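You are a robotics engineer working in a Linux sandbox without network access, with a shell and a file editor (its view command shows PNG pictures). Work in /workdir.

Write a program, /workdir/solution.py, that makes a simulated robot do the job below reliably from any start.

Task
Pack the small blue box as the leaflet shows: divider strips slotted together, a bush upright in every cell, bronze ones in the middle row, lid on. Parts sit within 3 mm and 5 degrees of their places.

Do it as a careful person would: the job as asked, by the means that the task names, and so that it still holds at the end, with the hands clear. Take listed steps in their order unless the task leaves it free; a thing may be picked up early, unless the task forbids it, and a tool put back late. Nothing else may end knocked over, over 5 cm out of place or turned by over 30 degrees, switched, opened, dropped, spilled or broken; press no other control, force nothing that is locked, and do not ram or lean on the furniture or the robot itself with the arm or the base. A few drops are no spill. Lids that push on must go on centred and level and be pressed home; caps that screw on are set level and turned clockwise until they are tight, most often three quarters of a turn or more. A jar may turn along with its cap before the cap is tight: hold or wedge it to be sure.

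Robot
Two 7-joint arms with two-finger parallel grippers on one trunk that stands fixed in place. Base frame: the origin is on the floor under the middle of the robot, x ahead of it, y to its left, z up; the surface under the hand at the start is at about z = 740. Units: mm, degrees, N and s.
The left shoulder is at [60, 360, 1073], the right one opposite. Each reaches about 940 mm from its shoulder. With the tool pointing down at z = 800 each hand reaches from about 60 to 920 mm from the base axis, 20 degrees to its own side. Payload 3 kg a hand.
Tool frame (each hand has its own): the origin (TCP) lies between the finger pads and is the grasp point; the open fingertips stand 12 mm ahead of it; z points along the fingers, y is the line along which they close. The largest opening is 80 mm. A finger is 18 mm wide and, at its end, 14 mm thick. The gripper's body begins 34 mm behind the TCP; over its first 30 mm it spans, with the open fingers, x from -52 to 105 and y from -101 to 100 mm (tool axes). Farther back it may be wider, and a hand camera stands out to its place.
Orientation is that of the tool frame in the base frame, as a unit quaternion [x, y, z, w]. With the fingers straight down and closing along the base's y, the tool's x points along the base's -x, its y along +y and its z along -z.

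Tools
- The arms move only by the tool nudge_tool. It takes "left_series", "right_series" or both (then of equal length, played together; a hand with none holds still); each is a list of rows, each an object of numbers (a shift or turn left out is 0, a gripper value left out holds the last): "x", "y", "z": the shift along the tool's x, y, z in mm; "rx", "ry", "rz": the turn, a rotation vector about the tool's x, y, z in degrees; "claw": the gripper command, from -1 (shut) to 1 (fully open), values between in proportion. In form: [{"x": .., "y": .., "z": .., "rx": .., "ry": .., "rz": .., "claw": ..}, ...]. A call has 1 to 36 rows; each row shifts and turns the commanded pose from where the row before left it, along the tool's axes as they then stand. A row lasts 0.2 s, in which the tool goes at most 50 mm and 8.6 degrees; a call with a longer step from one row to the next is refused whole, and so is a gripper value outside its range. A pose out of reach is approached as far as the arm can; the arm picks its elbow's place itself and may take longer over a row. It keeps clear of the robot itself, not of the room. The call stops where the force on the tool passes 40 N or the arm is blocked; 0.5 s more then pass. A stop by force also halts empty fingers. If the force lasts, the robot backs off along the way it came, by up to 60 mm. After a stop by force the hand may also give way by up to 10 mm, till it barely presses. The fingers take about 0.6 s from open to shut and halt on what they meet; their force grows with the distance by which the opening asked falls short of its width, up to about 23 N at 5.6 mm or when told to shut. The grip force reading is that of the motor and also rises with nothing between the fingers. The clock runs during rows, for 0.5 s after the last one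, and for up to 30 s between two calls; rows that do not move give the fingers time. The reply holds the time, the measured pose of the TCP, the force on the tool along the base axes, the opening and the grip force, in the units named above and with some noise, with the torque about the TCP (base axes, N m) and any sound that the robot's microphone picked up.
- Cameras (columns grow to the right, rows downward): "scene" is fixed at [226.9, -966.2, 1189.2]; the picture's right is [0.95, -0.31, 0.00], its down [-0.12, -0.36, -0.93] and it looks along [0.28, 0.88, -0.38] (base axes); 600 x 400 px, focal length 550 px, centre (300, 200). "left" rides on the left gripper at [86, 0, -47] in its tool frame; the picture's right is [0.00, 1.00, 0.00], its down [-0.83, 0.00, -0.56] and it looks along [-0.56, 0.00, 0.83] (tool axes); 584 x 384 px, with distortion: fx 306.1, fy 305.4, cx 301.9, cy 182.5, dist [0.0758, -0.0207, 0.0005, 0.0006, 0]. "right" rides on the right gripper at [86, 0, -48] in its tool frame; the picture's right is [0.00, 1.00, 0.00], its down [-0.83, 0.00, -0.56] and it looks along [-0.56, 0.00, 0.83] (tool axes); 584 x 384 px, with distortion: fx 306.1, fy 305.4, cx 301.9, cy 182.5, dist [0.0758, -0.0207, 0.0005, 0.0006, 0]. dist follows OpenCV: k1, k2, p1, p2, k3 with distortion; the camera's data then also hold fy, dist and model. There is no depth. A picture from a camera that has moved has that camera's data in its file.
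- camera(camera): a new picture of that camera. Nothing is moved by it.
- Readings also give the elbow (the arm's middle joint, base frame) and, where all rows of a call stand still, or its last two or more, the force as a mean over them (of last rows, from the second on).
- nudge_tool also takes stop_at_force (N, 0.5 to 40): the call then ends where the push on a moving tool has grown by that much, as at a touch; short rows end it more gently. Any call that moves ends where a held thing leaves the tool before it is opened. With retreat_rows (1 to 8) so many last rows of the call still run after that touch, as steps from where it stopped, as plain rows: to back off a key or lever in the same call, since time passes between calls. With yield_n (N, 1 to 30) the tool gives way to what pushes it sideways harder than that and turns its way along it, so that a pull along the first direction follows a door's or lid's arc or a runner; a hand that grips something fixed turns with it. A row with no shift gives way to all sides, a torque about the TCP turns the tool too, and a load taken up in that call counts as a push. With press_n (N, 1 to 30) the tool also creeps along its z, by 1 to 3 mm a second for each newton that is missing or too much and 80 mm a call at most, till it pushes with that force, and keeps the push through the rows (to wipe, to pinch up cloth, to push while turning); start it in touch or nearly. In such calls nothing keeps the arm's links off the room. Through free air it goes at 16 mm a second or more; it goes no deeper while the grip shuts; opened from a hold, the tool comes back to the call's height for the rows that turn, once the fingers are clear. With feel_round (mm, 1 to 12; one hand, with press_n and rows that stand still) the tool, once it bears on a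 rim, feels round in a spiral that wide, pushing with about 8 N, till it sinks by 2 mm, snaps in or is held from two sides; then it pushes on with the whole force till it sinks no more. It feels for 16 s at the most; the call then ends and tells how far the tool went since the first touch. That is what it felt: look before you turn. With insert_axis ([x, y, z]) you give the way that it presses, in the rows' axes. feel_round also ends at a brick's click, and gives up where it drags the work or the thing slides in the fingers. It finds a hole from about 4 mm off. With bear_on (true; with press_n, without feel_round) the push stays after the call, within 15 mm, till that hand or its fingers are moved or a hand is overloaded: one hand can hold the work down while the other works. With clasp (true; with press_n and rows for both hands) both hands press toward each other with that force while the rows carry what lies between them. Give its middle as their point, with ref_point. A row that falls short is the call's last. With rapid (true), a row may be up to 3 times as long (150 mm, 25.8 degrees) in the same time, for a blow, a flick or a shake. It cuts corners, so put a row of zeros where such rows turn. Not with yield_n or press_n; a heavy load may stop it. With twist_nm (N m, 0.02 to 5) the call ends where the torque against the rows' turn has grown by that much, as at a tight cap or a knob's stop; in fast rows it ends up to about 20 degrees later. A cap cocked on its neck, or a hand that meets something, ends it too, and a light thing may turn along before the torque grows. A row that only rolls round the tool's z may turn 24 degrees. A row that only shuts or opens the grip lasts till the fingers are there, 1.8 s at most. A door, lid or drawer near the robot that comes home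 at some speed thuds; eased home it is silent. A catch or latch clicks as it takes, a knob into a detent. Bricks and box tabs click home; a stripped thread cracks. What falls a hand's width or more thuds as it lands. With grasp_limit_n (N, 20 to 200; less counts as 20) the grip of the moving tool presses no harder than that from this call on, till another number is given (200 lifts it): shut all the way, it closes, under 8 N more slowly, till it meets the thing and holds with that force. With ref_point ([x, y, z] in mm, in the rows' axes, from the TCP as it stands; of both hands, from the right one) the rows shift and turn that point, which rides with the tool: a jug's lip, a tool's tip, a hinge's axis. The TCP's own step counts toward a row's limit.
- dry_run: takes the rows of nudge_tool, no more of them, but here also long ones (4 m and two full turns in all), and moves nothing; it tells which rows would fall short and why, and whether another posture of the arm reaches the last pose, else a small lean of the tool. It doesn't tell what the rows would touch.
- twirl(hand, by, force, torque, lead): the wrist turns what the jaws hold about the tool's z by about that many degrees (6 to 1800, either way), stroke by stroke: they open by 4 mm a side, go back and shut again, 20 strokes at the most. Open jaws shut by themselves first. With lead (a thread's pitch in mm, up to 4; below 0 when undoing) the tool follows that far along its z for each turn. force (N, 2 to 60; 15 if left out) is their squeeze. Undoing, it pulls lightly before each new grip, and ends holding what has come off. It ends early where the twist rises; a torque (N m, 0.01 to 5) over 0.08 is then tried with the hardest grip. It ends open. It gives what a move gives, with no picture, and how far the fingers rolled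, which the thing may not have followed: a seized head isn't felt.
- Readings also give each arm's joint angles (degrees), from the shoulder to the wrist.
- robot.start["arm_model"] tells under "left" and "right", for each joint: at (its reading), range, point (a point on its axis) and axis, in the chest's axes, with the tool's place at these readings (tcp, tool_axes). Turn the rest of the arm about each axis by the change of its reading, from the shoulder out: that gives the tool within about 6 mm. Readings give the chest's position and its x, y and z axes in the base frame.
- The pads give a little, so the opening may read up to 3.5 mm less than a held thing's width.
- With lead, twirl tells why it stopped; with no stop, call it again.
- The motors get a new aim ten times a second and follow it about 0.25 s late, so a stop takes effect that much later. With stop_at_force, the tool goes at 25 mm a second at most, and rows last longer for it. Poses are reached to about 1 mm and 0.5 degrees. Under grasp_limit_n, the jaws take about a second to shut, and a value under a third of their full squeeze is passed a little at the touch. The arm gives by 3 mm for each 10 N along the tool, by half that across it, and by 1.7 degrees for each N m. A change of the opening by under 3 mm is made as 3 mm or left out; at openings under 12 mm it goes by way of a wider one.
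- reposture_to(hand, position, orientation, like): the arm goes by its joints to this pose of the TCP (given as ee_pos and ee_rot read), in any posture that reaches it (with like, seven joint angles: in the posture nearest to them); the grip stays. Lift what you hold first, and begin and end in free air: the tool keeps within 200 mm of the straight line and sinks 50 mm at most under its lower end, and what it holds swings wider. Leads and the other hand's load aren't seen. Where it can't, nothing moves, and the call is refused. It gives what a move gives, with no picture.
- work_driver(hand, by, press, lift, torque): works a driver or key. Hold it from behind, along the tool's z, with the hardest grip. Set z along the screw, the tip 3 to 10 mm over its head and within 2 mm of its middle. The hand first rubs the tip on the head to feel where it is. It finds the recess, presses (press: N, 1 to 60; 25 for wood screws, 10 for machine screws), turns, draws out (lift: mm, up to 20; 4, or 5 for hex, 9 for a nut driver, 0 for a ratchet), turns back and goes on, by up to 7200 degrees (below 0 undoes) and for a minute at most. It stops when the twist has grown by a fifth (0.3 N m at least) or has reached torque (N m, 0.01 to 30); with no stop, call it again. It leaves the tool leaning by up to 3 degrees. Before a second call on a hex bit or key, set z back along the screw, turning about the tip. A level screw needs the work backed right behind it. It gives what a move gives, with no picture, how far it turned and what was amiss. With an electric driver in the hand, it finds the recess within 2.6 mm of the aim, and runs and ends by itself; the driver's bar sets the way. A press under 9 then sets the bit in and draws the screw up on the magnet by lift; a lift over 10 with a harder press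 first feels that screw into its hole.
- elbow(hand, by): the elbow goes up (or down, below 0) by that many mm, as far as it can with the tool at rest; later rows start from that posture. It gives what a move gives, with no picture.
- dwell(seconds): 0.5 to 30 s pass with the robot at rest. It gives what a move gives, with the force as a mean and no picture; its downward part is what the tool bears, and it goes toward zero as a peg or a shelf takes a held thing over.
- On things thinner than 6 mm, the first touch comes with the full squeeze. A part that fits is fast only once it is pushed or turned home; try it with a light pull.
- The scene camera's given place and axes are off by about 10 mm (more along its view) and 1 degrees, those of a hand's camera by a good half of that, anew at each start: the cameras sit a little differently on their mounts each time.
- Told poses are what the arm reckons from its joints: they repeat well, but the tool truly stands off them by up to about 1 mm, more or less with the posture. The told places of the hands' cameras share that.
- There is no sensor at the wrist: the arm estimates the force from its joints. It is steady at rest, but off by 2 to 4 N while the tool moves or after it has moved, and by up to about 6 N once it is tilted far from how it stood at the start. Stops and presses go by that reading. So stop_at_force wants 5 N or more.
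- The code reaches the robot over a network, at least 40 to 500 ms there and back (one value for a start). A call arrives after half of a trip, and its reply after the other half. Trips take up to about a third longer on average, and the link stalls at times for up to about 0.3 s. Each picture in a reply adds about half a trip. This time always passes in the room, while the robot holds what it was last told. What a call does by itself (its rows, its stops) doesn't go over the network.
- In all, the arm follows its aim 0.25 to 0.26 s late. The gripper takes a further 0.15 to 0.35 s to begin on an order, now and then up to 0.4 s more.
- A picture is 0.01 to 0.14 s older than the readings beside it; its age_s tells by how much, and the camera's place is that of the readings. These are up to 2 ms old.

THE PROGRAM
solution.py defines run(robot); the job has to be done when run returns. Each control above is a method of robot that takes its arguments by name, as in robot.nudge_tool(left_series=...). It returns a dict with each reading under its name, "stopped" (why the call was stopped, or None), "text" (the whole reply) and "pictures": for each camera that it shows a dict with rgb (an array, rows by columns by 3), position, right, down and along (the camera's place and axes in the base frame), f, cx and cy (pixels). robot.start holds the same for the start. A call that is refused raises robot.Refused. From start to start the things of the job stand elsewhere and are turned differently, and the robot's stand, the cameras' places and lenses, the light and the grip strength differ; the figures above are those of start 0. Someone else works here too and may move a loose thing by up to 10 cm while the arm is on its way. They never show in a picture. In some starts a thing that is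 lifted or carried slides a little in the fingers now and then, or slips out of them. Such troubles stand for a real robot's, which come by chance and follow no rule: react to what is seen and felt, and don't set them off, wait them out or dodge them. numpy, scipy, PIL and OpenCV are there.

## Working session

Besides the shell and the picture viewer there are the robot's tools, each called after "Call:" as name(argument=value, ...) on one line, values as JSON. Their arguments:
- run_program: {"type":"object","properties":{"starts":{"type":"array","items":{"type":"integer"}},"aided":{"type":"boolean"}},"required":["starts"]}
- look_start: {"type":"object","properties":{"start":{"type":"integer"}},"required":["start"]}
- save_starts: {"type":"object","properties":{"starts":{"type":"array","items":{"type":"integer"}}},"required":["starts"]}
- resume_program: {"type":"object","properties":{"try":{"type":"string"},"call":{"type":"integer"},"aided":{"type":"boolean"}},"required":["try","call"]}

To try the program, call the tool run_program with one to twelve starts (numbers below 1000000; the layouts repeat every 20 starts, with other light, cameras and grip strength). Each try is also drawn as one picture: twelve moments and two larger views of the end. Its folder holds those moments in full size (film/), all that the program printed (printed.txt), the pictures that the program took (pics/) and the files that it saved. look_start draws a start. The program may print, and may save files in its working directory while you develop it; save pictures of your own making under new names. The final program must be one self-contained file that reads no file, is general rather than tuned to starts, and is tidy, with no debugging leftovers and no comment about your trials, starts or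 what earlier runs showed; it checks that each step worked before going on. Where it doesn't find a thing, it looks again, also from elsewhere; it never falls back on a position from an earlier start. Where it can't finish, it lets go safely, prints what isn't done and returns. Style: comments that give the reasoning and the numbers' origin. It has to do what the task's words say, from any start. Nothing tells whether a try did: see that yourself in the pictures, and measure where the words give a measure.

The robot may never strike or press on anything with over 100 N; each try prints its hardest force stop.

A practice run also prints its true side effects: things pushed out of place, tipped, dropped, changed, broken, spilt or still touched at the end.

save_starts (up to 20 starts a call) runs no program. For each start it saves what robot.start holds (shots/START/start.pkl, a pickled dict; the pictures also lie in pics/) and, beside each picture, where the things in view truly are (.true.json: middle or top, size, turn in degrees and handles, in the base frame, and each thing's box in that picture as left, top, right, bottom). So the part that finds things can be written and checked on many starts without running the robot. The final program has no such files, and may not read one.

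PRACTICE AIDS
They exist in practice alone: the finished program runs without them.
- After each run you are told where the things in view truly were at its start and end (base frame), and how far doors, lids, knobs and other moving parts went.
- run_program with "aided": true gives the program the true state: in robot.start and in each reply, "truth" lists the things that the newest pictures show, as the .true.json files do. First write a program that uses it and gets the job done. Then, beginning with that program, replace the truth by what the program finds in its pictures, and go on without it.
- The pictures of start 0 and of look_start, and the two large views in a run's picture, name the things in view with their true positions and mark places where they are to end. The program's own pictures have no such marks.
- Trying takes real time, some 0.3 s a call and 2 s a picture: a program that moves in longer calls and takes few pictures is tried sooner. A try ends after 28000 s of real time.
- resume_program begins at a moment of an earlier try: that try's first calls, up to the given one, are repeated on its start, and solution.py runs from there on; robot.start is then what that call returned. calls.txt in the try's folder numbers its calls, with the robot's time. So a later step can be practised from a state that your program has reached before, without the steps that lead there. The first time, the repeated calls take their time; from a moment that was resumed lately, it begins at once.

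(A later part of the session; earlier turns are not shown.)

```bash
cd /workdir; cat dev/stray.py
```

```text
# ---------------------------------------------------------------------------- fallen bushes

class Stray:
    """A fallen bush: its centre, its axis (level or upward) and how surely it was seen."""

    def __init__(self, centre, axis, quality=0.0):
        self.centre, self.axis, self.quality = centre, axis if axis[2] >= 0 else -axis, quality

    @property
    def tilt(self):
        return np.degrees(np.arccos(min(self.axis[2], 1.0)))


def tube_edges():
    """What shows of a bush whose z leans toward the eye and whose x points to it."""
    half = BUSH_HEIGHT / 2 - 0.5
    far = Edges.circle(BUSH_OUT, -half, 1, 24)
    front = far.points[:, 0] > 0
    return Edges.join(
        [Edges.circle(radius, half, 1, 20) for radius in (BUSH_OUT, BUSH_IN)]
        + [Edges(far.points[front], far.along[front], far.outward[front])]
        + [Edges.line([0, y, 3 - half], [0, y, half - 3], [0, y, 0], 4.0)
           for y in (-BUSH_OUT, BUSH_OUT)])


TUBE_EDGES = tube_edges()

# The attitudes that are tried: lying on the bench, and any way at all on top of the box.
LEVEL_AXES = np.array([heading(a) for a in range(0, 180, 12)])
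ALL_AXES = np.vstack([LEVEL_AXES] + [
    [turn("z", a) @ turn("y", tilt) @ UP for a in np.arange(count) * 360 / count]
    for tilt, count in ((0, 1), (15, 6), (35, 14), (52, 19), (70, 23))])


def tube_frames(centre, axes, eye):
    """For each axis, the frame in which TUBE_EDGES are the edges seen from the eye."""
    axes = axes * np.where(axes @ (eye - centre) < 0, -1, 1)[:, None]
    across = np.cross(axes, eye - centre)
    across /= np.linalg.norm(across, axis=1)[:, None] + 1e-9
    return np.stack([np.cross(across, axes), across, axes], -1)


def edge_maps(view):
    """For each of 8 directions, how clearly an edge runs that way near each pixel (0 to 1).

    What the picture doesn't show gets 0.25, as much as a guess would.
    """
    image = cv2.GaussianBlur(np.log(view.rgb + 15), (0, 0), 0.8)
    du, dv = (cv2.Sobel(image, -1, *order) / 8 for order in ((1, 0), (0, 1)))
    doubled = ((du + 1j * dv) ** 2).mean(-1)      # so that opposite slopes add up
    strength, clear = np.minimum(np.sqrt(np.abs(doubled)) / 0.04, 1), view.clear()
    maps = []
    for k in range(8):
        along = np.maximum(-np.cos(np.angle(doubled) - k * np.pi / 4), 0) ** 2
        spread = cv2.GaussianBlur(cv2.dilate(strength * along, np.ones((3, 3))), (0, 0), 1.2)
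        maps.append(np.pad(np.where(clear, spread, 0.25), 1, constant_values=0.25))
    return np.array(maps, np.float32)


def tube_scores(maps, centres, axes):
    """For neighbouring centres (rows) and for axes (columns), how well a bush's edges show."""
    middle = centres.mean(0)
    total = np.zeros((len(centres), len(axes)))
    for view, layers in maps.items():
        frames = tube_frames(middle, axes, view.camera.p).transpose(0, 2, 1)
        points = view.project(middle + TUBE_EDGES.points @ frames)
        run = view.project(middle + (TUBE_EDGES.points + TUBE_EDGES.along) @ frames) - points
        layer = np.round(np.arctan2(run[..., 1], run[..., 0]) * 8 / np.pi).astype(int) % 8
        # Nearby, the bush looks the same but for its size.
        size = view.camera.local(middle)[2] / view.camera.local(centres)[:, 2, None, None]
        shape, places = points - view.project(middle), view.project(centres) + 1.5
        u, v = ((places[:, i, None, None] + size * shape[..., i]).astype(np.int32)
                .clip(0, layers.shape[2 - i] - 1) for i in (0, 1))
        total += layers[layer, v, u].mean(-1)
    return total / max(len(maps), 2)      # one picture alone proves little


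def fit_stray(maps, centre, axis):
    """Refine a guess. The quality adds the fit's share to the edges' score, so it is up to 2."""
    first = tube_frames(centre, axis[None], centre + [0.6, 0.8, 0.3])[0]

    def moved(x):
        return centre + x[:3], (first @ rotvec([x[3], x[4], 0]) @ UP)[None]

    def place(x, view):
        return Pose(moved(x)[0], tube_frames(*moved(x), view.camera.p)[0])

    fit = Fit(list(maps), place, lambda eye: TUBE_EDGES, any_border, [0] * 5, [3, 3, 3, 8, 8],
              (4, 3, 2), snug=1.2)
    middle, axes = moved(fit.x)
    return Stray(middle, axes[0], fit.share + tube_scores(maps, middle[None], axes)[0, 0])


def overlap(points, centres, axes):
    """For centres (rows) and axes (columns), how deep the points reach into such a bush."""
    offsets = (points - centres[:, None]).astype(np.float32)
    along = offsets @ axes.T.astype(np.float32)
    radial = np.sqrt(np.maximum((offsets ** 2).sum(-1, keepdims=True) - along ** 2, 0))
    return np.minimum(BUSH_OUT - radial, BUSH_HEIGHT / 2 - np.abs(along)).max(1)


def find_strays(views, places, heights, axes, supports=None):
    """Likely fallen bushes within 10 mm of the places, the surest first.

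    Every attitude is scored on a 3 mm raster and the best are refined. Where supports are
    given, a bush has to rest on some of these points without cutting through any.
    """
    if not places:
        return []
    all_maps = {view: edge_maps(view) for view in views}
    clear = {view: view.clear() for view in views}
    steps, guesses = np.arange(-9.0, 10, 3), []
    for place in places:
        centres = np.array([[place[0] + x, place[1] + y, z]
                            for x in steps for y in steps for z in heights])
        maps = {view: all_maps[view] for view in views
                if view.sees(centres.mean(0)[None], clear[view])[0]}
        scores = tube_scores(maps, centres, axes)
        if supports is not None:
            near = np.argsort(np.linalg.norm(supports[:, :2] - place[:2], axis=1))[:150]
            scores *= np.abs(overlap(supports[near], centres, axes)) < 3.5
        row, column = np.unravel_index(scores.argmax(), scores.shape)
        guesses.append((scores.max(), maps, centres[row], axes[column]))
    guesses.sort(key=lambda guess: -guess[0])
    strays = [fit_stray(*guess[1:]) for guess in guesses[:16] if guess[0] > 0.3]
    return sorted(strays, key=lambda stray: -stray.quality)


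def box_supports(filled):
    """Points on the top edges of the walls, the strips and the bushes at the filled places."""
    x, y = (BOX[:2] - WALL) / 2
    strips = FLOOR + STRIP_HEIGHT
    lines = [([-x, s * y, BOX[2]], [x, s * y, BOX[2]]) for s in (-1, 1)]
    lines += [([s * x, -y, BOX[2]], [s * x, y, BOX[2]]) for s in (-1, 1)]
    lines += [([-x, s * PITCH, strips], [x, s * PITCH, strips]) for s in (-0.5, 0.5)]
    lines += [([s * PITCH, -y, strips], [s * PITCH, y, strips]) for s in (-1, 0, 1)]
    return np.vstack([Edges.line(a, b, UP, 5.0).points for a, b in lines]
                     + [place(Edges.circle(BUSH_OUT - 2, 0, 1, 18).points) for place in filled])
```

```bash
cd /workdir; sed -n 1,420p dev/p3.py
```

```text
# ---------------------------------------------------------------------------- arms

# The gripper's body with its camera, in the tool frame (from the task), and the wrist behind it.
HAND_LOW, HAND_HIGH = np.array([-52, -101, -300]), np.array([105, 101, -34])
HAND = np.array([[x, y, z] for x in (-52, 105) for y in (-101, 101) for z in (-34, -64)]
                + [[x, y, -270] for x in (-60, 60) for y in (-60, 60)])
FINGERTIP = 12.0          # ahead of the TCP
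CLEAR = TABLE + 105       # with the TCP this high, what it holds is 25 above the box


class Arm:
    """One arm, moved to absolute poses."""

    def __init__(self, robot, name):
        self.robot, self.name = robot, name
        self.side = 1 if name == "left" else -1
        self.shoulder = np.array([60.0, self.side * 360.0, 1073.0])
        self.camera_error, self.calibrated = Pose(np.zeros(3), np.eye(3)), False
        self.balance, self.table = np.ones(3), TABLE
        self.read(robot.start)
        self.aim = self.pose      # rows count from the commanded pose, not from the measured one
        self.origin = None        # the pose and opening with which the held thing was taken
        self.mounts = []
        self.note_mount(View(robot.start["pictures"][name], self))

    def read(self, reply):
        self.pose = Pose(reply[self.name + "_ee_pos"],
                         Rotation.from_quat(reply[self.name + "_ee_rot"]).as_matrix())
        self.opening = reply[self.name + "_gripper_width"]
        self.joints = reply[self.name + "_joint angles"]

    def note_mount(self, view):
        """The camera's told place on the hand; the median evens out the readings' rounding."""
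        self.mounts.append(self.pose.inverse() * view.told)
        first = self.mounts[0].R
        self.mount = Pose(np.median([m.p for m in self.mounts], 0), first @ rotvec(
            np.median([as_rotvec(first.T @ m.R) for m in self.mounts], 0)))

    def look(self):
        view = View(self.robot.camera(camera=self.name)["pictures"][self.name], self)
        self.note_mount(view)
        return view

    def wrist(self, pose):
        """The last joint's turn from the middle of its range (164 degrees to either side)."""
        return wrap(tool_yaw(pose) - bearing(pose.p - self.shoulder) + 45 * self.side)

    def slack(self, pose):
        """How far, in mm or degrees, a pose is from the limits of the arm's reach.

        By the arm model, the wrist lies 207 behind the TCP and 88 beside the tool's axis, and
        the elbow lets it be 213 to 719 from the shoulder.
        """
        axis = pose.R[:, 2]
        back = self.shoulder - (pose.p - 207 * axis)
        along = back @ axis
        stretch = np.hypot(np.linalg.norm(back - along * axis) - 88, along)
        return min(710 - stretch, stretch - 220, 152 - abs(self.wrist(pose)))

    def path(self, start, goal, step):
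        """Poses a row apart; the hand turns the way round that its last joint allows."""
        yaws = [bearing(p.p - self.shoulder) + self.wrist(p) - 45 * self.side
                for p in (start, goal)]
        first, last = (turn("z", -yaw) @ p.R for yaw, p in zip(yaws, (start, goal)))
        tip, spin, shift = as_rotvec(first.T @ last), yaws[1] - yaws[0], goal.p - start.p
        count = int(max(np.linalg.norm(shift) / step, (abs(spin) + np.linalg.norm(tip)) / 8)) + 1
        return [Pose(start.p + t * shift, turn("z", yaws[0] + t * spin) @ first @ rotvec(t * tip))
                for t in np.arange(1, count + 1) / count]

    def move(self, *goals, opening=None, step=45.0, **options):
        """Go through the goals in straight lines. Returns False if the move was stopped."""
        poses = [self.aim]
        for goal in goals:
            # A row of rest at each corner keeps the lagging arm from cutting it.
            poses += self.path(poses[-1], goal, step) + [goal]
        for first in range(0, len(poses) - 1, 36):
            part, rows = poses[first:first + 37], []
            for a, b in zip(part, part[1:]):
                shift = a.inverse() * b
                rows.append(dict(zip(("x", "y", "z", "rx", "ry", "rz"),
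                                     map(float, [*shift.p, *as_rotvec(shift.R)]))))
                if opening is not None:
                    rows[-1]["claw"] = float(opening) / 40 - 1
            reply = self.robot.nudge_tool(**{self.name + "_series": rows}, **options)
            self.read(reply)
            if reply["stopped"]:
                straight = np.linalg.norm(as_rotvec(part[0].R.T @ part[-1].R)) < 2
                self.aim = Pose(self.pose.p, part[-1].R if straight else self.pose.R)
                return False
            # The readings scatter by 0.5 mm; leaning on them a little stops any drift.
            error = part[-1].inverse() * self.pose
            self.aim = part[-1].nudged([*0.4 * error.p, *0.3 * as_rotvec(error.R)])
        return True

    def go(self, *goals, opening=None, step=45.0):
        """A move through free air, which has to arrive, with its load if it has one."""
        for _ in range(2):
            arrived = self.move(*goals, opening=opening, step=step)
            if self.origin is not None and self.opening < 1:
                self.origin = None
                raise Setback(f"a part slipped out of the {self.name} hand")
            if not arrived:
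                raise Setback(f"the {self.name} arm was stopped on its way")
            goals = goals[-1:]
            if np.linalg.norm(self.pose.p - goals[0].p) < 1.5:
                return
        if np.linalg.norm(self.pose.p - goals[0].p) > 4:
            raise Setback(f"the {self.name} arm fell short")

    def travel(self, goal, opening=None):
        """Up to a safe height if need be, across, and down to the goal; gently with a load."""
        rise, sink = CLEAR - self.aim.p[2], CLEAR - goal.p[2]
        self.go(*[self.aim.raised(rise)] * int(rise > 3), *[goal.raised(sink)] * int(sink > 3),
                goal, opening=opening, step=45.0 if self.origin is None else 35.0)

    def lower(self, goal, force=8.0):
        """Down to the goal, feeling for a touch. Returns how far above it the hand stopped."""
        if self.move(goal, step=3.0, stop_at_force=force):
            return 0.0
        return max(self.pose.p[2] - goal.p[2], 0.0)

    def lift(self, by):
        self.go(self.aim.raised(by), step=15.0)

    def grip(self, opening):
        """Open or shut the fingers; a jolt as they meet a thing can stop them early."""
        row = {"claw": float(opening) / 40 - 1}
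        for _ in range(3):
            reply = self.robot.nudge_tool(**{self.name + "_series": [row]})
            self.read(reply)
            if not reply["stopped"]:
                break
            self.aim = self.pose
        return self.opening

    def take(self, tool, above, opening, widths, name):
        """Come down by touch from that far above and shut on a thing of such a width."""
        self.go(tool.raised(above))
        if self.lower(tool) > 2.5:
            raise Setback(f"a finger met something on its way to the {name}")
        if not widths[0] < self.grip(0) < widths[1]:
            self.grip(opening)
            raise Setback(f"the fingers missed the {name}")
        self.origin = tool, opening

    def let_go(self, rise):
        opening, self.origin = self.origin[1], None
        self.grip(opening)
        self.lift(rise)

    def set_down(self, tool):
        """Stand the load on the bench or in the rack, by touch."""
        self.travel(tool.raised(25))
        self.lower(tool.raised(-1.5))
        self.let_go(50)

    def back_off(self):
        """After a setback: straight up, and whatever is still held goes back where it was."""
        self.move(self.aim.raised(max(CLEAR - self.aim.p[2], 0)), step=15.0)
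        if self.origin is not None and self.opening > 1:
            self.set_down(self.origin[0])
        self.origin = None

    @property
    def flipped(self):
        """The shoulder can swing half round as the upper arm passes the vertical. The arm is
        then near the end of its first joint, and its calibration no longer holds."""
        return max(abs(self.joints[0]), abs(self.joints[2])) > 100

    def park(self):
        rest = tool_pose([580, self.side * 480, 1000], 0)
        self.move(self.aim.raised(max(CLEAR + 30 - self.aim.p[2], 0)), rest)
        if self.flipped or apart(self.pose.p, rest.p) > 5:
            self.read(self.robot.reposture_to(
                hand=self.name, position=rest.p.tolist(), orientation=[0, 1, 0, 0],
                like=[13 * self.side, 15, 0, 110, 0, 55, 13 * self.side]))
            self.aim = self.pose


# ---------------------------------------------------------------------------- grips

STRIP_DEPTH = 20.0        # the fingertips reach this far down a strip, 3 short of the rack
BUSH_DEPTH = 19.0         # and this far into a bore, which leaves room for a slide
BUSH_DROP = BUSH_DEPTH - 6.5    # a seated bush stands 8 above the strips, which stop the finger
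PINCH = 14.4              # from a bush's axis to the middle between fingers that pinch its wall
NARROW = 14.0             # the opening with which a finger fits into a bore or between strips
STRIP_WIDTHS = 1.2, 3.3   # openings that go with a strip, less the pads' give
WALL_WIDTHS = 4.0, 9.0    # and with a bush's wall, whose curve the flat inner pad bridges

# A bush topples at atan(18 / 20) = 42 degrees, so one that is set down leaning by 28 rights
# itself. The hand has to tip by the other 62, which is all that its body's corner allows.
MOST_PITCH = 62.0


def strip_grip(kind):
    """The tool in a strip's frame. A long one is taken off-centre, so that its end is in view."""
    return tool_pose([-15.0 * (kind == "long"), 0, FINGERTIP - STRIP_DEPTH], 0)


def bush_grip(side, pitch=0.0):
    """The tool in the frame of a bush's rim, pinching its wall on the +y or -y side."""
    return tool_pose([0, side * PINCH, FINGERTIP - BUSH_DEPTH], 0, pitch)


def lid_grip(yaw, pitch=0.0):
    return tool_pose([0, 0, HANDLE_TOP + FINGERTIP - 13.0], yaw, pitch)


def cell_tools(place, grip):
    """The tool poses with which a bush, held by that grip, fits into the cell at that place.

    The outer finger needs a corner where four cells meet: it passes between the neighbours.
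    """
    return [place.spun(d - bearing(grip.p)) * grip for d in (45, 135, 225, 315)
            if (np.abs(place.p + 31 * heading(d))[:2] < BOX[:2] / 2 - 20).all()]


def hand_clear(tool, obstacles):
    local = tool.local(obstacles)
    return not ((local > HAND_LOW - 6) & (local < HAND_HIGH + 6)).all(1).any()


def stray_grips(stray, obstacles):
    """Ways to take a fallen bush: the tool's pose, the width gripped, and the lean of the
    bush's axis from the fingers' line toward the camera (None when gripped by its ends).

    It is taken across its diameter near one end. Where something stands beside it, it can be
    taken by the top of its two ends, which only serves to move it into the open.
    """
    azimuth, level = bearing(stray.axis), stray.tilt > 80
    ways = []
    for yaw in range(0, 360, 30) if stray.tilt < 12 else (azimuth, azimuth + 180):
        axis = -stray.axis if level and stray.axis @ heading(yaw) > 0 else stray.axis
        ways.append((yaw, stray.centre + 11 * axis, 2 * BUSH_OUT, axis))
    if level:
        ways += [(azimuth + d, stray.centre + 13 * UP, BUSH_HEIGHT, None) for d in (-90, 90)]
    for pitch in (0, -15, 15):
        for yaw, point, width, axis in ways:
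            tool = tool_pose(point, yaw, pitch).nudged([0, 0, 9 - FINGERTIP, 0, 0, 0])
            x, y, z = tool.local(obstacles).T
            # The fingers open by 5 a side and are 16 thick, more toward their roots.
            under = (np.abs(x) < 12) & (np.abs(y) < width / 2 + 23 + 0.7 * np.maximum(-8 - z, 0))
            rise = max(FINGERTIP + 1.5 - z[under & (np.abs(y) > 13)].min(initial=99), 0)
            tool = tool.nudged([0, 0, -rise, 0, 0, 0])
            bite = 9 - rise + 9 * (0 if axis is None else axis[2])
            if bite > 5 and hand_clear(tool, obstacles):
                x, _, z = np.zeros(3) if axis is None else axis @ tool.R
                yield tool, width, None if axis is None else np.degrees(np.arctan2(x, -z))


# ---------------------------------------------------------------------------- the job

class Job:
    """What is known of the bench, and the steps that pack the box."""

    def __init__(self, robot):
        self.left, self.right = Arm(robot, "left"), Arm(robot, "right")
        self.active = None
        self.bench = self.box = self.rack = self.lid = None
        self.clutter = np.zeros((0, 3))      # where the bench isn't bare
        self.strips = []                     # kind and pose of each strip in the rack
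        self.bushes = []                     # upright on the bench
        self.strays, self.duds = [], []      # fallen bushes, and places where none turned out
        self.divided = [False] * len(STRIP_PLACES)
        self.cells = [None] * len(BUSH_PLACES)
        self.redone = set()                  # cells whose bush has been taken out once
        self.surveys = self.futile = 0       # in all, and since the last part went in
        self.surveyed = self.inspected = self.full = self.closed = False

    # ------------------------------------------------------------------------ getting about

    def use(self, arm):
        """One hand works at a time; the other waits at its side."""
        if self.active not in (None, arm):
            self.active.park()
        self.active = arm
        return arm

    def slack(self, arm, pose):
        """Room to spare at a pose and above it: in the arm's reach and to the leaflet."""
        above = Pose(at(pose.p, max(CLEAR, pose.p[2])), pose.R)
        return min(arm.slack(pose), arm.slack(above), self.bench.leaflet_gap(pose(HAND)) - 5)

    @staticmethod
    def merit(arm, pose, room):
        """Room counts up to 25 mm; beyond that, the less the wrist has to turn the better."""
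        return min(room, 25) - abs(arm.wrist(pose) - arm.wrist(arm.aim)) / 30

    def best(self, arm, poses):
        """The best of the poses within reach, or None."""
        return max((pose for pose in poses if self.slack(arm, pose) > 0), default=None,
                   key=lambda pose: self.merit(arm, pose, self.slack(arm, pose)))

    def circle(self, arm, point, distance):
        """Pictures of a point from up to four sides and tilts, spread over the wrist's range."""
        ahead = bearing(point - arm.shoulder) - 45 * arm.side + 15 * (self.surveys % 3 - 1)
        views = []
        for swing, pitch in ((-110, 0), (-35, -12), (35, 20), (110, 0)):
            poses = [tool_pose(point, ahead + swing * share, pitch + more)
                     for share in (1, 0.7, 0.4) for more in (0, -10, -20)]
            # The point is to lie a little above the picture's middle, clear of the fingers.
            poses = [pose.shifted(-pose.R @ (arm.mount.p + distance * np.array([-0.48, 0, 0.877])))
                     for pose in poses]
            pose = next((pose for pose in poses if self.slack(arm, pose) > 0), None)
            if pose is not None:
                self.use(arm).travel(pose, 80)
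                views.append(arm.look())
        return views

    def obstacles(self, but=None):
        """Points on top of the things that are known to stand on the bench."""
        parts = [self.box(box_supports([place for _, place in BUSH_PLACES]))]
        parts += [Edges.circle(BUSH_OUT, BUSH_HEIGHT, 1, 24).points + at(bush.middle, TABLE)
                  for bush in self.bushes if bush is not but]
        rack = [STRIP_LENGTH["long"], RACK[1], RACK_TOP] if self.strips else RACK
        for thing, (x, y, z) in ((self.rack, rack), (self.lid, [*LID, HANDLE_TOP])):
            if thing is not None:
                parts.append(thing(Grid((-x / 2, -y / 2), (x / 2 + 4, y / 2 + 4), 8.0)
                                   .points(z).reshape(-1, 3)))
        return np.vstack(parts)

    # ------------------------------------------------------------------------ finding things

    def sweep(self):
        """Twelve overlapping pictures of the bench from 300 above it, each time from new places."""
        shift = 25 * (self.surveys > 1) * heading(137 * self.surveys)
        rows, views = ((430, 25), (570, 25), (700, 15)), []
        for arm, columns in ((self.left, (90, 330)), (self.right, (-130, -400))):
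            for y, way in zip(columns, (1, -1)):
                for x, pitch in rows[::way]:
                    self.use(arm).travel(tool_pose(shift + [x, y, 1030], 0, pitch), 80)
                    views.append(arm.look())
            balance(arm, views[-6:])
        return views

    def survey(self):
        """Find everything afresh: the box and what is in it, the parts, and what has fallen."""
        self.surveys, self.futile = self.surveys + 1, self.futile + 1
        views = self.sweep()
        self.bench = self.bench or Bench(views)
        box = spot_box(views, self.bench)
        if box is not None:
            # The box is the same turned half round; its frame has to stay as it was.
            self.box = box.spun(180) if self.box and box.R[0] @ self.box.R[0] < 0 else box
        elif self.box is None:
            raise Setback("the box wasn't found")
        near = [] if self.full else self.inspect(views)
        if not self.left.calibrated:
            self.measure_box(self.left, views)
        self.take_stock(views)
        if not self.full and len(self.bushes) < self.cells.count(None):
            self.seek_strays(views, near)
        self.surveyed = True

    def measure_box(self, arm, sweep=()):
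        """Look at the box from all round; an arm's first such look calibrates its camera."""
        views = self.circle(arm, at(self.box.p, TABLE + 30), 200)
        if len(views) < 2:
            raise Setback("the box is too far away to be looked at")
        if arm.calibrated:
            box = fit_box(views, self.box)
        else:
            box = calibrate(arm, views + [view for view in sweep if view.arm is arm], self.box)
        if box is None:
            raise Setback("the pictures of the box don't agree")
        self.box, arm.calibrated = box, True
        return views

    def inspect(self, sweep=()):
        """Read from pictures which strips and bushes are in the box."""
        views = self.measure_box(self.right, sweep)
        self.divided = [done or strip_in_box(views, kind, self.box * place)
                        for done, (kind, place) in zip(self.divided, STRIP_PLACES)]
        if all(self.divided):
            self.cells = read_cells(views, self.box, self.cells)
        self.inspected = True
        return views

    def see_box(self, views, load=None):
        """Follow the box's small shifts in pictures taken close above it."""
        box = fit_box(views, self.box, load)
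        if box is None or apart(box.p, self.box.p) > 5:
            self.active.lift(70)
            box = fit_box([self.active.look()], self.box, load)
        if box is None or apart(box.p, self.box.p) > 8:
            raise Setback("the box isn't where it was")
        self.box = box

    def in_open(self, point):
        """Whether a bush could stand here: before the leaflet, not in the box or on the rack."""
        point = at(point, TABLE)
        return (self.bench.leaflet_gap(point) > 0 and all(
            (np.abs(thing.local(point))[:2] > size[:2] / 2 + 8).any()
            for thing, size in ((self.box, BOX), (self.rack, RACK))))

    def sight_bushes(self, view, low, high):
        found = spot_bushes(view, low, high, view.arm.table + BUSH_HEIGHT)
        return [bush for bush in found if self.in_open(bush.middle)]

    def take_stock(self, views):
        """Find the rack, the lid and the upright bushes in a sweep's pictures."""
        if self.rack is None:
            # Only a rack with strips in it is easily told from the bench, so it is remembered.
            self.rack = spot_rack(views, self.bench)
            self.strips = strips_in_rack(views, self.rack)
        self.lid = spot_lid(views, self.bench)
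        self.bushes = merge_bushes([
            bush for view in views for bush in
            self.sight_bushes(view, view.camera.p[:2] - [170, 260], view.camera.p[:2] + [270, 260])])
        bare, _ = BENCH.share(views, TABLE + BUSH_OUT, is_bench)
        self.clutter = BENCH.points(TABLE + BOX[2])[::4, ::4][gaussian_filter(bare, 3)[::4, ::4] < 0.7]
        self.strays = []

    def strays_near(self, views, places):
        """Fallen bushes near the places, on the bench or on top of the box."""
        over = [p for p in places if (np.abs(self.box.local(p))[:2] < BOX[:2] / 2).all()]
        filled = [place for (_, place), bush in zip(BUSH_PLACES, self.cells) if bush]
        # A bush wedged in a cell has its centre 42 above the bench, one on another's rim 64.
```

```bash
cd /workdir; sed -n 421,820p dev/p3.py
```

```text
        strays = find_strays(views, over, self.box.p[2] + np.arange(40, 66, 4), ALL_AXES,
                             self.box(box_supports(filled)))
        beside = [p for p in places if self.in_open(p)
                  and all(apart(p, bush.middle) > BUSH_OUT + 8 for bush in self.bushes)]
        strays += find_strays(views, beside, [TABLE + BUSH_OUT], LEVEL_AXES)
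        for stray in strays:
            stray.quality -= 0.18 * sum(apart(dud, stray.centre) < 20 for dud in self.duds)
        # Real ones score 1.35 to 1.85; chance likenesses seldom pass 1.3.
        return sorted((s for s in strays if s.quality > 1.27), key=lambda s: -s.quality)

    def seek_strays(self, sweep, near):
        """A bush is missing: search what isn't bare bench, and the top of the box."""
        cells = np.unique(np.round(self.clutter / 20) * 20, axis=0)
        strays = self.strays_near(sweep, [
            p for p in cells if self.bench.margin(p) > 5 and self.in_open(p)])
        if all(self.divided):
            strays += self.strays_near(near, [
                self.box([x, y, 0]) for x in range(-80, 81, 20) for y in range(-60, 61, 20)])
        for stray in sorted(strays, key=lambda stray: -stray.quality):
            if len(self.strays) < 3 and all(apart(stray.centre, s.centre) > 25 for s in self.strays):
                self.strays.append(stray)

    # ------------------------------------------------------------------------ strips

    def pick_strip(self, kind):
        """Take a strip of that kind from the rack; returns its entry in the list."""
        arm, grip = self.use(self.left), strip_grip(kind)
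        options = [(self.best(arm, [entry[1].spun(d) * grip for d in (0, 180)]), entry)
                   for entry in self.strips if entry[0] == kind]
        for tool, entry in options:
            for back, height in ((25, 150), (45, 180)) if tool else ():
                arm.travel(Pose(at(entry[1].p, TABLE + height), tool.R)
                           .nudged([back, 0, 0, 0, 0, 0]), NARROW)
                view, guess = arm.look(), tool * grip.inverse()
                rack = centre_rack(view, self.rack)
                strip = fit_strip(view, kind, Pose(at(guess.p, arm.table + RACK_TOP), guess.R))
                if rack is not None and strip is not None:
                    # The strips stand about centred in the rack.
                    self.rack, strip = rack, strip.nudged([strip.local(rack.p)[0], 0, 0, 0, 0, 0])
                    arm.take(strip * grip, STRIP_DEPTH + 8, NARROW, STRIP_WIDTHS, "strip")
                    arm.lift(50)
                    return entry
        self.rack = None
        raise Setback(f"no {kind} strip was found in the rack")

    def set_strip(self, index):
        arm, (kind, place) = self.left, STRIP_PLACES[index]
        entry, held = self.pick_strip(kind), strip_grip(kind).inverse()
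        tool = self.best(arm, [self.box * place.spun(d) * held.inverse() for d in (0, 180)])
        place, load = self.box.inverse() * tool * held, held(strip_body(kind))
        # The guides take about a millimetre of error, so the box is measured from two heights
        # and the strip's own seat in the fingers as well.
        arm.travel(tool.raised(85))
        high = arm.look()
        self.see_box([high], load)
        arm.go((self.box * place * held.inverse()).raised(50))
        low = arm.look()
        self.see_box([high, low], load)
        tool = self.box * place * (held_strip(low, kind, held) or held).inverse()
        arm.go(tool.raised(46))
        # A strip that slid touches the floor some mm early; one that catches stops 16 or more high.
        if arm.lower(tool.raised(0.5)) > 9:
            raise Setback("the strip caught on its way in")
        self.strips.remove(entry)
        arm.let_go(90)
        view = arm.look()
        self.see_box([view])
        if fit_strip(view, kind, self.box * place, (8, 3)) is None:
            raise Setback("the strip wasn't seen in its place")
        self.divided[index], self.futile = True, 0

    # ------------------------------------------------------------------------ bushes

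    def finger_room(self, bush, tool, obstacles):
        """The gap between the outer finger, opened narrowly, and whatever stands near."""
        side = np.sign(tool.local(at(bush.middle, tool.p[2]))[1])
        finger = tool([[x, -side * y, FINGERTIP] for x in (-9, 0, 9) for y in (7, 15, 23)])
        return min(distances(obstacles, point).min() for point in finger)

    def bush_pick(self, arm, bush, grips):
        """The best tool pose for taking a bush by one of the grips, and that grip; or None."""
        rim, obstacles = at(bush.middle, arm.table + BUSH_HEIGHT), self.obstacles(bush)
        obstacles = obstacles[np.argsort(distances(obstacles, rim))[:200]]
        options = []
        for grip in grips:
            for yaw in range(-180, 180, 15):
                tool = Pose.flat(*rim, yaw) * grip
                room = min(self.slack(arm, tool), 2 * (self.finger_room(bush, tool, obstacles) - 5))
                if room > 0:
                    options.append((self.merit(arm, tool, room), tool, grip))
        return max(options, key=lambda option: option[0])[1:] if options else None

    def pick_bush(self, arm, bush, tool):
        """Take a bush after a close look. Returns False if that look calls for another plan."""
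        self.use(arm).travel(tool.raised(80), NARROW)
        seen = merge_bushes(self.sight_bushes(arm.look(), bush.middle - 130, bush.middle + 130))
        count, self.bushes = len(self.bushes), seen + [
            old for old in self.bushes if old is not bush
            and all(apart(old.middle, new.middle) > 2 * BUSH_IN for new in seen)]
        if len(self.bushes) < count:
            raise Setback("a bush isn't where it was")
        same = next((new for new in seen if apart(new.middle, bush.middle) < 8), None)
        if same is None or same.kind != bush.kind:
            return False
        tool = tool.shifted(at(same.middle - bush.middle, 0))
        if self.finger_room(same, tool, self.obstacles(same)) < 2:
            return False
        arm.take(tool, BUSH_DEPTH + 8, NARROW, WALL_WIDTHS, "bush")
        self.bushes.remove(same)
        arm.lift(30)
        return True

    def resting_pose(self, arm, centre, axis, pitch, near, keep_off=()):
        """A tool pose that sets a held bush (centre and axis in the tool frame) on bare bench
        where the right hand reaches it with ease; or None."""
        obstacles = np.vstack([self.obstacles(), self.clutter, *keep_off])
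        spots = BENCH.points(arm.table)[::8, ::8].reshape(-1, 3)
        spots = spots[np.abs(distances(spots, self.right.shoulder) - 545) < 195]
        # Steeply tipped, the hand has to lean away from the robot for the wrist's sake.
        swings = (0, 20, -20, 40, -40) if pitch > 25 else range(-180, 180, 30)
        for spot in spots[np.argsort(distances(spots, near))]:
            if self.bench.margin(spot) < 60 or distances(obstacles, spot).min() < 48:
                continue
            tools = []
            for swing in swings:
                axes = tool_pose(spot, bearing(spot - arm.shoulder) + swing, pitch).R
                upright = min(abs(axes[2] @ axis), 1.0)
                height = BUSH_HEIGHT / 2 * upright + BUSH_OUT * np.sqrt(1 - upright ** 2)
                tools.append(Pose(spot + height * UP - axes @ centre, axes))
            tool = self.best(arm, [tool for tool in tools if self.slack(arm, tool) > 10
                                   and hand_clear(tool, obstacles)])
            if tool is not None:
                return tool
        return None

    def pinched_rest(self, arm, grip, pitch, near, keep_off=()):
        held = grip.inverse()
        return self.resting_pose(arm, held(-BUSH_HEIGHT / 2 * UP), held.R[:, 2], pitch, near,
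                                 keep_off)

    def shift_bush(self, bush, keep_off=()):
        """Stand a bush on a better place, with a leaning hand or the left one if need be."""
        for arm in (self.right, self.left):
            for pitch in (0, 8, -8, 15, -15):
                pick = self.bush_pick(arm, bush, [bush_grip(side, pitch) for side in (-1, 1)])
                rest = pick and self.pinched_rest(arm, pick[1], pitch, bush.middle, keep_off)
                if rest:
                    if self.pick_bush(arm, bush, pick[0]):
                        arm.set_down(rest)
                        self.bushes.append(
                            Bush((rest * pick[1].inverse()).p[:2], bush.quality, bush.tint))
                    return
        raise Setback("a bush is out of reach")

    def set_bush(self, index):
        arm, (kind, place) = self.right, BUSH_PLACES[index]
        tools = {grip: self.best(arm, [self.box * tool for tool in cell_tools(place, grip)])
                 for grip in (bush_grip(-1), bush_grip(1))}
        bushes = sorted((bush for bush in self.bushes if bush.kind == kind),
                        key=lambda bush: apart(bush.middle, self.box.p))
        if not bushes:
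            raise Setback(f"no {kind} bush was found")
        for bush in bushes:
            pick = self.bush_pick(arm, bush, [grip for grip in tools if tools[grip]])
            if pick is not None:
                break
        else:
            self.shift_bush(bushes[self.surveys % len(bushes)])
            return
        if not self.pick_bush(arm, bush, pick[0]):
            return
        grip = pick[1]
        tool = self.box.inverse() * self.best(
            arm, [self.box * tool for tool in cell_tools(place, grip)])
        self.inspected = False
        arm.travel((self.box * tool).raised(70))
        self.see_box([arm.look()], grip.inverse()(bush_body()))
        arm.go((self.box * tool).raised(58))
        # On a strip's top the bush would stop the hand 20 high.
        if arm.lower((self.box * tool).raised(BUSH_DROP)) > 9:
            raise Setback("the bush caught on its way in")
        arm.let_go(70)
        view = arm.look()
        self.see_box([view])
        rim = self.box(place.p)
        found = spot_bushes(view, rim - 45, rim + 45, rim[2])
        if all(apart(other.middle, rim) > 5 for other in found):
            raise Setback("the bush wasn't seen in its cell")
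        self.cells[index], self.futile = Bush(place.p[:2], bush.quality, bush.tint), 0

    def misplaced(self):
        """The cells whose bush is of the wrong kind or near the 3 mm that it may be off."""
        return [index for index, (bush, (kind, place)) in enumerate(zip(self.cells, BUSH_PLACES))
                if bush and (bush.kind != kind or apart(bush.middle, place.p)
                             > (2.9 if index in self.redone else 2.3))]

    def take_out(self, index):
        """Lift a bush out of its cell by the little that stands above the strips."""
        arm, bush, place = self.use(self.right), self.cells[index], BUSH_PLACES[index][1]
        place = Pose(at(bush.middle, place.p[2]), place.R)
        for grip in (bush_grip(side).raised(BUSH_DROP) for side in (-1, 1)):
            tool = self.best(arm, [self.box * tool for tool in cell_tools(place, grip)])
            rest = tool and self.pinched_rest(arm, grip, 0, self.box.p)
            if rest:
                break
        else:
            raise Setback("a misplaced bush is out of reach")
        self.redone.add(index)
        arm.travel(tool.raised(30), NARROW)
        arm.take(tool, 15, NARROW, WALL_WIDTHS, "bush")
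        self.cells[index] = None
        arm.lift(50)
        arm.set_down(rest)
        self.surveyed = False

    def rescue(self):
        """Stand the likeliest of the fallen bushes up again, or at least get it into the open."""
        guess = self.strays.pop(0)
        arms = sorted((self.right, self.left), key=lambda arm: apart(arm.shoulder, guess.centre)
                      + 200 * (arm is self.left))
        strays = self.strays_near(self.circle(arms[0], guess.centre, 170), [
            guess.centre + [x, y, 0] for x in (-16, 0, 16) for y in (-16, 0, 16)])
        self.duds.append(guess.centre)
        if not strays:
            return
        stray, options = strays[0], []
        for tool, width, lean in stray_grips(stray, self.obstacles()):
            stands = lean is not None and -30 < lean < 96
            pitch = min(lean * MOST_PITCH / 90, MOST_PITCH) if stands else 0
            upright = -tool.R[2, 2]
            options += [(100 * stands + 1000 * upright + self.merit(arm, tool, self.slack(arm, tool))
                         - 30 * arms.index(arm), arm, tool, width, pitch)
                        for arm in arms if self.slack(arm, tool) > 0]
        for _, arm, tool, width, pitch in sorted(options, key=lambda option: -option[0]):
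            rest = self.resting_pose(arm, tool.local(stray.centre), stray.axis @ tool.R, pitch,
                                     stray.centre)
            if rest is not None:
                break
        else:
            raise Setback("a fallen bush can't be got at")
        self.use(arm).travel(tool.raised(60), width + 10)
        arm.take(tool, 35, width + 10, (width - 5, width + 2), "fallen bush")
        self.duds.pop()
        arm.lift(50)
        arm.travel(rest.raised(CLEAR + 25 - rest.p[2]))
        arm.set_down(rest)
        arm.travel(tool_pose(at(rest.p, CLEAR + 60), tool_yaw(rest)))
        self.surveyed = False

    # ------------------------------------------------------------------------ box and lid

    def box_slack(self, box):
        """The least room that the hands have in the steps still to do if the box stands there."""
        needs = [(self.left, [place.spun(d) * strip_grip(kind) for d in (0, 180)])
                 for (kind, place), done in zip(STRIP_PLACES, self.divided) if not done]
        needs += [(self.right, cell_tools(place, bush_grip(-1)) + cell_tools(place, bush_grip(1)))
                  for (_, place), bush in zip(BUSH_PLACES, self.cells) if bush is None]
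        needs += [(self.left, [LID_PLACE * lid_grip(d) for d in (0, 180)])]
        return min(max(self.slack(arm, box * tool) for tool in tools) for arm, tools in needs)

    def bring_box_near(self):
        """The hands can't reach all of the box: slide it by a wall, no farther than needed."""
        outline = Grid(-BOX / 2, BOX / 2 + 1, BOX[1] / 9).points(BOX[2]).reshape(-1, 3)

        def way(shift):
            return np.vstack([self.box(outline) + t * shift for t in np.linspace(0.2, 1, 5)])

        def in_way(shift):
            points = way(shift)
            return [b for b in self.bushes if distances(points, b.middle).min() < BUSH_OUT + 12]

        def allowed(shift):
            things = ((self.rack, np.array([STRIP_LENGTH["long"], RACK[1]])), (self.lid, LID))
            return (min(map(self.bench.margin, self.box(outline) + shift)) > 5
                    and all((np.abs(thing.local(way(shift))[:, :2]) > size / 2 + 12).any(1).all()
                            for thing, size in things if thing)
                    and self.box_slack(self.box.shifted(shift)) > 12)

        shifts = [r * heading(d) for r in range(15, 200, 15) for d in range(0, 360, 15)]
        shifts.sort(key=lambda shift: np.linalg.norm(shift) + 25 * len(in_way(shift)))
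        shift = next(filter(allowed, shifts), None)
        if shift is None:
            raise Setback("the box can't be brought within reach")
        if in_way(shift):
            self.shift_bush(in_way(shift)[0], [way(shift)])
            return
        # The fingers straddle a wall beside an empty cell, half-way between its guides.
        x, y = (BOX[:2] - WALL) / 2
        walls = [(s * x, 0, 90) for s in (-1, 1)] + [
            (u * PITCH / 2, s * y, 0) for u in (-1, 1) for s in (-1, 1)]
        grips = [tool_pose([x, y, BOX[2]], yaw + d) for x, y, yaw in walls for d in (0, 180)
                 if all(apart(bush.middle, (x, y)) > 30 for bush in self.cells if bush)]

        def room(arm, tool):
            gap = min((apart(bush.middle, tool.p) for bush in self.bushes), default=99) - 46
            return min(self.slack(arm, tool), self.slack(arm, tool.shifted(shift)), gap)

        options = [(room(arm, self.box * grip), arm, grip)
                   for arm in (self.right, self.left) for grip in grips]
        most, arm, grip = max(options, key=lambda option: option[0], default=(0, None, None))
        if most <= 0:
            raise Setback("no wall of the box can be gripped")
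        self.use(arm).travel((self.box * grip).raised(90), NARROW)
        self.see_box([arm.look()])
        arm.take(self.box * grip, 20, NARROW, (1, 5), "box's wall")
        arm.move(arm.aim.shifted(shift), step=5.0, stop_at_force=15)
        self.box = self.box.shifted(at(arm.pose.p - arm.origin[0].p, 0))
        arm.let_go(40)
        self.surveyed = False

    def check_lid(self):
        """Measure a lid that isn't on the bench. One whose skirt rests on a wall stands 4 high."""
        views = self.measure_box(self.left)
        self.lid = fit_lid(views, self.lid)
        if self.lid is None:
            raise Setback("the lid isn't where it was")
        seat = (self.box * LID_PLACE).inverse() * self.lid
        self.closed = (apart(seat.p, (0, 0)) < 2.5 and abs(seat.p[2]) < 2.3
                       and abs(wrap(seat.yaw, 180)) < 2 and seat.R[2, 2] > np.cos(np.radians(2)))

    def set_lid(self):
        self.full = True
        if self.lid is None:
            raise Setback("the lid wasn't found")
        if not on_bench(self.lid):
            self.check_lid()
            if self.closed:
                return
        # Across the handle if the wrist allows; else by its ends, which lets the hand lean.
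        grips = [lid_grip(yaw) for yaw in (0, 180)] + [
            lid_grip(yaw, pitch) for pitch in (0, 8, -8, 15, -15) for yaw in (90, 270)]
        for arm, grip in ((arm, grip) for arm in (self.left, self.right) for grip in grips):
            tool = self.best(arm, [self.box * LID_PLACE.spun(d) * grip for d in (0, 180)])
            if tool is not None and self.slack(arm, self.lid * grip) > 0:
                break
        else:
            raise Setback("the lid is out of reach")
        tool, width = self.box.inverse() * tool, np.ptp(handle_body() @ grip.R[:, 1])
        self.use(arm).travel((self.lid * grip).raised(60), width + 16)
        if on_bench(self.lid):
            self.lid = fit_lid([arm.look()], self.lid)
            if self.lid is None:
                raise Setback("the lid isn't where it was")
        arm.take(self.lid * grip, 20, width + 16, (width - 4, width + 2), "lid")
        arm.lift(30)
        arm.travel((self.box * tool).raised(60))
        self.see_box([arm.look()], grip.inverse()(handle_body()))
        arm.go((self.box * tool).raised(SKIRT + 8))
        arm.lower((self.box * tool).raised(-6), force=15)      # till it is pressed home
        arm.let_go(70)
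        self.lid = self.box * tool * grip.inverse()

    # ------------------------------------------------------------------------ the whole

    def advance(self):
        """Take the next step, going by what is known."""
        if self.active is not None and self.active.flipped:
            self.active.park()
        if not self.surveyed:
            self.survey()
        elif self.full:
            self.set_lid()
        elif self.strays:
            self.rescue()
        elif self.box_slack(self.box) < (1 if any(self.divided) else 6):
            self.bring_box_near()
        elif not all(self.divided):
            self.set_strip(self.divided.index(False))
        elif self.misplaced():
            self.take_out(self.misplaced()[0])
        elif None in self.cells:
            self.set_bush(self.cells.index(None))
        elif not self.inspected:
            self.inspect()
            self.surveyed = None not in self.cells
        else:
            self.set_lid()

    def undone(self):
        placed = sum(bush is not None for bush in self.cells) - len(self.misplaced())
        return (f"{self.divided.count(False)} strips and {len(self.cells) - placed} bushes "
                "aren't in their places, and the lid isn't on")


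def run(robot):
    job, shaken = Job(robot), False
    # The job has some 25 steps; the rest is for putting things right.
    for _ in range(120):
        try:
            if shaken:
                job.active.back_off()
                job.surveyed = shaken = False
            if job.closed or (job.futile >= 8 and not job.surveyed):
                job.active.park()
                break
            job.advance()
        except (Setback, robot.Refused) as setback:
            print("Setback:", setback)
            shaken = True
    print("The box is packed." if job.closed else "Not finished: " + job.undone())
```

```bash
cd /workdir; cat dev/tail.py dev/x_knock.py dev/lg.sh dev/vw.py
```

```text
# ==== DEV TAIL
import pickle as _pk, sys as _sys, traceback as _tb, time as _time
np.set_printoptions(precision=1, suppress=True, linewidth=200)
_LOG = open("log.txt", "w"); _V = []; _T = [0.0]
def _log(*a): print("%6.1f" % _T[0], *a, file=_LOG); _LOG.flush()
def _who():
    f = _sys._getframe(2); o = []
    while f and len(o) < 3:
        if f.f_code.co_name not in ("w", "go", "move", "<listcomp>", "<genexpr>"): o.append(f.f_code.co_name)
        f = f.f_back
    return "<".join(o)
def _ps(p):
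    if isinstance(p, Pose): return "P%s r%s" % (p.p, Rotation.from_matrix(p.R).as_euler("ZYX", degrees=True))
    return str(p)[:200]
class _Rob:
    def __init__(s, r): s.r = r; s.start = r.start; s.Refused = r.Refused; s.truth = None
    def camera(s, **k):
        r = s.r.camera(**k); s.pic = r["pictures"][k["camera"]]; s.truth = r.get("truth"); return r
    def __getattr__(s, n):
        def f(**k):
            r = getattr(s.r, n)(**k); _T[0] = r.get("time_s", _T[0])
            h = k.get("hand") or ("left" if "left_series" in k else "right")
            rows = k.get(h + "_series", [])
            if h + "_ee_pos" in r:
                _log(" ", h[0].upper(), _who(), len(rows), np.array(r[h + "_ee_pos"]), "w", r[h + "_gripper_width"], "F", np.array(r[h + "_ft_force"]), "q", np.round(r[h + "_joint angles"]).astype(int), "STOP" if r["stopped"] else "")
            for l in r["text"].split("\n"):
                if l.strip() and not l.startswith(("left_", "right_", "chest", "time_s", "truth")) and "joints allow" not in l: _log("     >>", l[:300])
            return r
        return f
_look = Arm.look
def _look2(s):
    v = _look(s)
    pic = dict(s.robot.pic); pic["rgb"] = cv2.imencode(".png", pic["rgb"])[1]
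    _V.append(dict(who=_who(), h=s.name, pic=pic, opening=s.opening, err=(s.camera_error.p, s.camera_error.R), mount=(s.mount.p, s.mount.R), table=s.table, balance=s.balance, truth=s.robot.truth, t=_T[0]))
    _log("LOOK", len(_V) - 1, s.name, _who()); return v
Arm.look = _look2
_fit = Fit.__init__; _F = []
def _fit2(s, *a, **k): _fit(s, *a, **k); _F.append(s)
Fit.__init__ = _fit2
def _wrapfn(n):
    f = globals()[n]
    def w(*a, **k):
        del _F[:]; r = f(*a, **k)
        _log("   ", n, _ps(r), *(["x", _F[-1].x, "share %.2f n %d" % (_F[-1].share, _F[-1].count)] if _F else [])); return r
    globals()[n] = w
for _n in ("fit_box", "calibrate", "fit_strip", "held_strip", "held_bush", "held_lid", "fit_lid", "centre_rack", "spot_box", "spot_rack"):
    if _n in globals(): _wrapfn(_n)
_stock = Job.take_stock
def _stock2(s, *a, **k):
    r = _stock(s, *a, **k)
    _log("STOCK", [(b.kind[0], *np.round(b.middle).astype(int).tolist(), round(b.tint, 2)) for b in s.bushes], [k for k, p in s.strips], _ps(s.lid), "cells", "".join(b.kind[0] if b else "-" for b in s.cells), s.divided); return r
Job.take_stock = _stock2
_near = Job.strays_near
def _near2(s, views, places):
    r = _near(s, views, places)
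    _log("STRAYS", len(places), [(round(k.quality, 2), *np.round(k.centre).astype(int).tolist(), round(k.tilt)) for k in r[:4]]); return r
Job.strays_near = _near2
_insp = Job.inspect
def _insp2(s, *a):
    r = _insp(s, *a)
    _log("CELLS", " ".join("%s%.1f" % (b.kind[0], apart(b.middle, p.p)) if b else "-" for b, (_, p) in zip(s.cells, BUSH_PLACES))); return r
Job.inspect = _insp2
_chk = Job.check_lid
def _chk2(s):
    _chk(s); _log("LID", s.closed, _ps((s.box * LID_PLACE).inverse() * s.lid))
Job.check_lid = _chk2
def _exc(s, *a): Exception.__init__(s, *a); _log("!!!", type(s).__name__, *a)
Setback.__init__ = _exc
_run = run
def run(robot):
    t = _time.time()
    try: _run(_Rob(robot))
    except Exception: _log(_tb.format_exc()); print(_tb.format_exc()[-500:])
    _pk.dump(_V, open("views.pkl", "wb")); print("t", _T[0], "real", round(_time.time() - t), "looks", len(_V))

_adv = Job.advance; _N = [0]
def _adv2(self):
    # practice only: make fallen bushes on purpose, to exercise the recovery
    n = sum(b is not None for b in self.cells)
    if self.surveyed and not self.strays and all(self.divided) and _N[0] < len(_PLAN) and n >= _PLAN[_N[0]][0] and self.bushes and len(self.bushes) + n == 12 and not self.misplaced():
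        where = _PLAN[_N[0]][1]; arm = self.use(self.right)
        rng = np.random.default_rng(int(self.box.p[0] * 100) + _N[0])
        for bush in sorted(self.bushes, key=lambda b: rng.random()):
            pick = self.bush_pick(arm, bush, [bush_grip(-1), bush_grip(1)])
            if pick: break
        if not self.pick_bush(arm, bush, pick[0]): return
        _N[0] += 1
        aim = self.box([rng.uniform(-70, 70), rng.uniform(-50, 50), 0]) if where == "box" else np.array([rng.uniform(self.bench.near + 150, 680), rng.uniform(-380, self.box.p[1] - 150), 0])
        way = heading(bearing(aim - arm.aim.p)) if where == "box" else heading(rng.uniform(45, 135))
        start = tool_pose(at(aim - way * 110, 842 if where == "box" else 865), tool_yaw(arm.aim), 0 if where == "box" else 35)
        if self.slack(arm, start) < 0: start = tool_pose(start.p, bearing(start.p - arm.shoulder), 0 if where == "box" else 35)
        arm.travel(start)
        d = start.R.T @ way * 20
        rows = [dict(x=float(d[0]), y=float(d[1]), z=float(d[2])) for _ in range(7)]; rows[3]["claw"] = 10 / 40 - 1
        arm.read(arm.robot.nudge_tool(right_series=rows)); arm.aim = arm.pose; arm.origin = None
        raise Setback("TEST DROP " + where)
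    _adv(self)
_PLAN = [(0, "bench"), (2, "box"), (5, "box"), (7, "bench"), (10, "box")]
Job.advance = _adv2
#!/bin/bash
# lg.sh run from to : all lines in a time window ; lg.sh run : events only
f=/workdir/runs/${1/_/_start}/log.txt
if [ -z "$2" ]; then grep -E '!!!|STRAYS|CELLS|LID|>>|Trace' $f | grep -v 'changed by as much' | cut -c1-${W:-170}
else awk -v a=$2 -v b=$3 '$1>=a && $1<=b' $f | sed -e 's/<advance<run//; s/  */ /g' | cut -c1-${W:-175}; fi
import sys,pickle,json,time,os
sys.path.insert(0,'dev')
exec(open('dev/p1.py').read()+open('dev/p2.py').read()+open('dev/stray.py').read()+open('dev/p3.py').read())
from mont import mont
np.set_printoptions(precision=2,suppress=True,linewidth=170)
class FA: pass
def views(run):
    o=[]
    for d in pickle.load(open(f'runs/{run}/views.pkl','rb')):
        a=FA(); a.name=d['h']; a.opening=d['opening']; a.camera_error=Pose(*d['err']); a.mount=Pose(*d['mount']); a.table=d['table']; a.balance=d['balance']
        p=dict(d['pic']); p['rgb']=cv2.imdecode(p['rgb'],1); v=View(p,a); v.who=d['who']; v.t=d['t']; v.i=len(o)
        t=d['truth']; v.truth=(t['things'] if isinstance(t,dict) else t) or []; o.append(v)
    # sweep and calibration pictures get the arm's first finished calibration
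    for h in('left','right'):
        later=[v for v in o if v.arm.name==h and not v.who.startswith(('sweep','calibrate','circle<measure_box<survey','circle<measure_box<inspect'))]
        for v in o:
            if later and v.arm.name==h and v.i<later[0].i:
                w=later[0].arm; v.arm.camera_error,v.arm.table,v.arm.balance,v.arm.mount=w.camera_error,w.table,w.balance,w.mount
    return o
def bgr(v): 
    im=v.raw[:,:,::-1].copy(); cv2.putText(im,'%d %s'%(v.i,v.who[:30]),(5,15),0,.5,(0,255,255)); return im
def dots(im,v,P,c=(0,0,255)):
    for q in v.project(P).reshape(-1,2):
        if np.abs(q).max()<2000: cv2.circle(im,(int(round(q[0])),int(round(q[1]))),1,c,-1)
    return im
if __name__=='__main__' and len(sys.argv)>1 and sys.argv[0].endswith('vw.py'):
    ims=[]
    for a in sys.argv[1:]:
        r,ii=a.split(':'); V=views(r.replace('_','_start')); ims+=[bgr(V[int(i)]) for i in ii.split(',')]
    mont(ims,cols=3 if len(ims)>4 or len(ims)==3 else 2,s=.8 if len(ims)>6 else 1)
```

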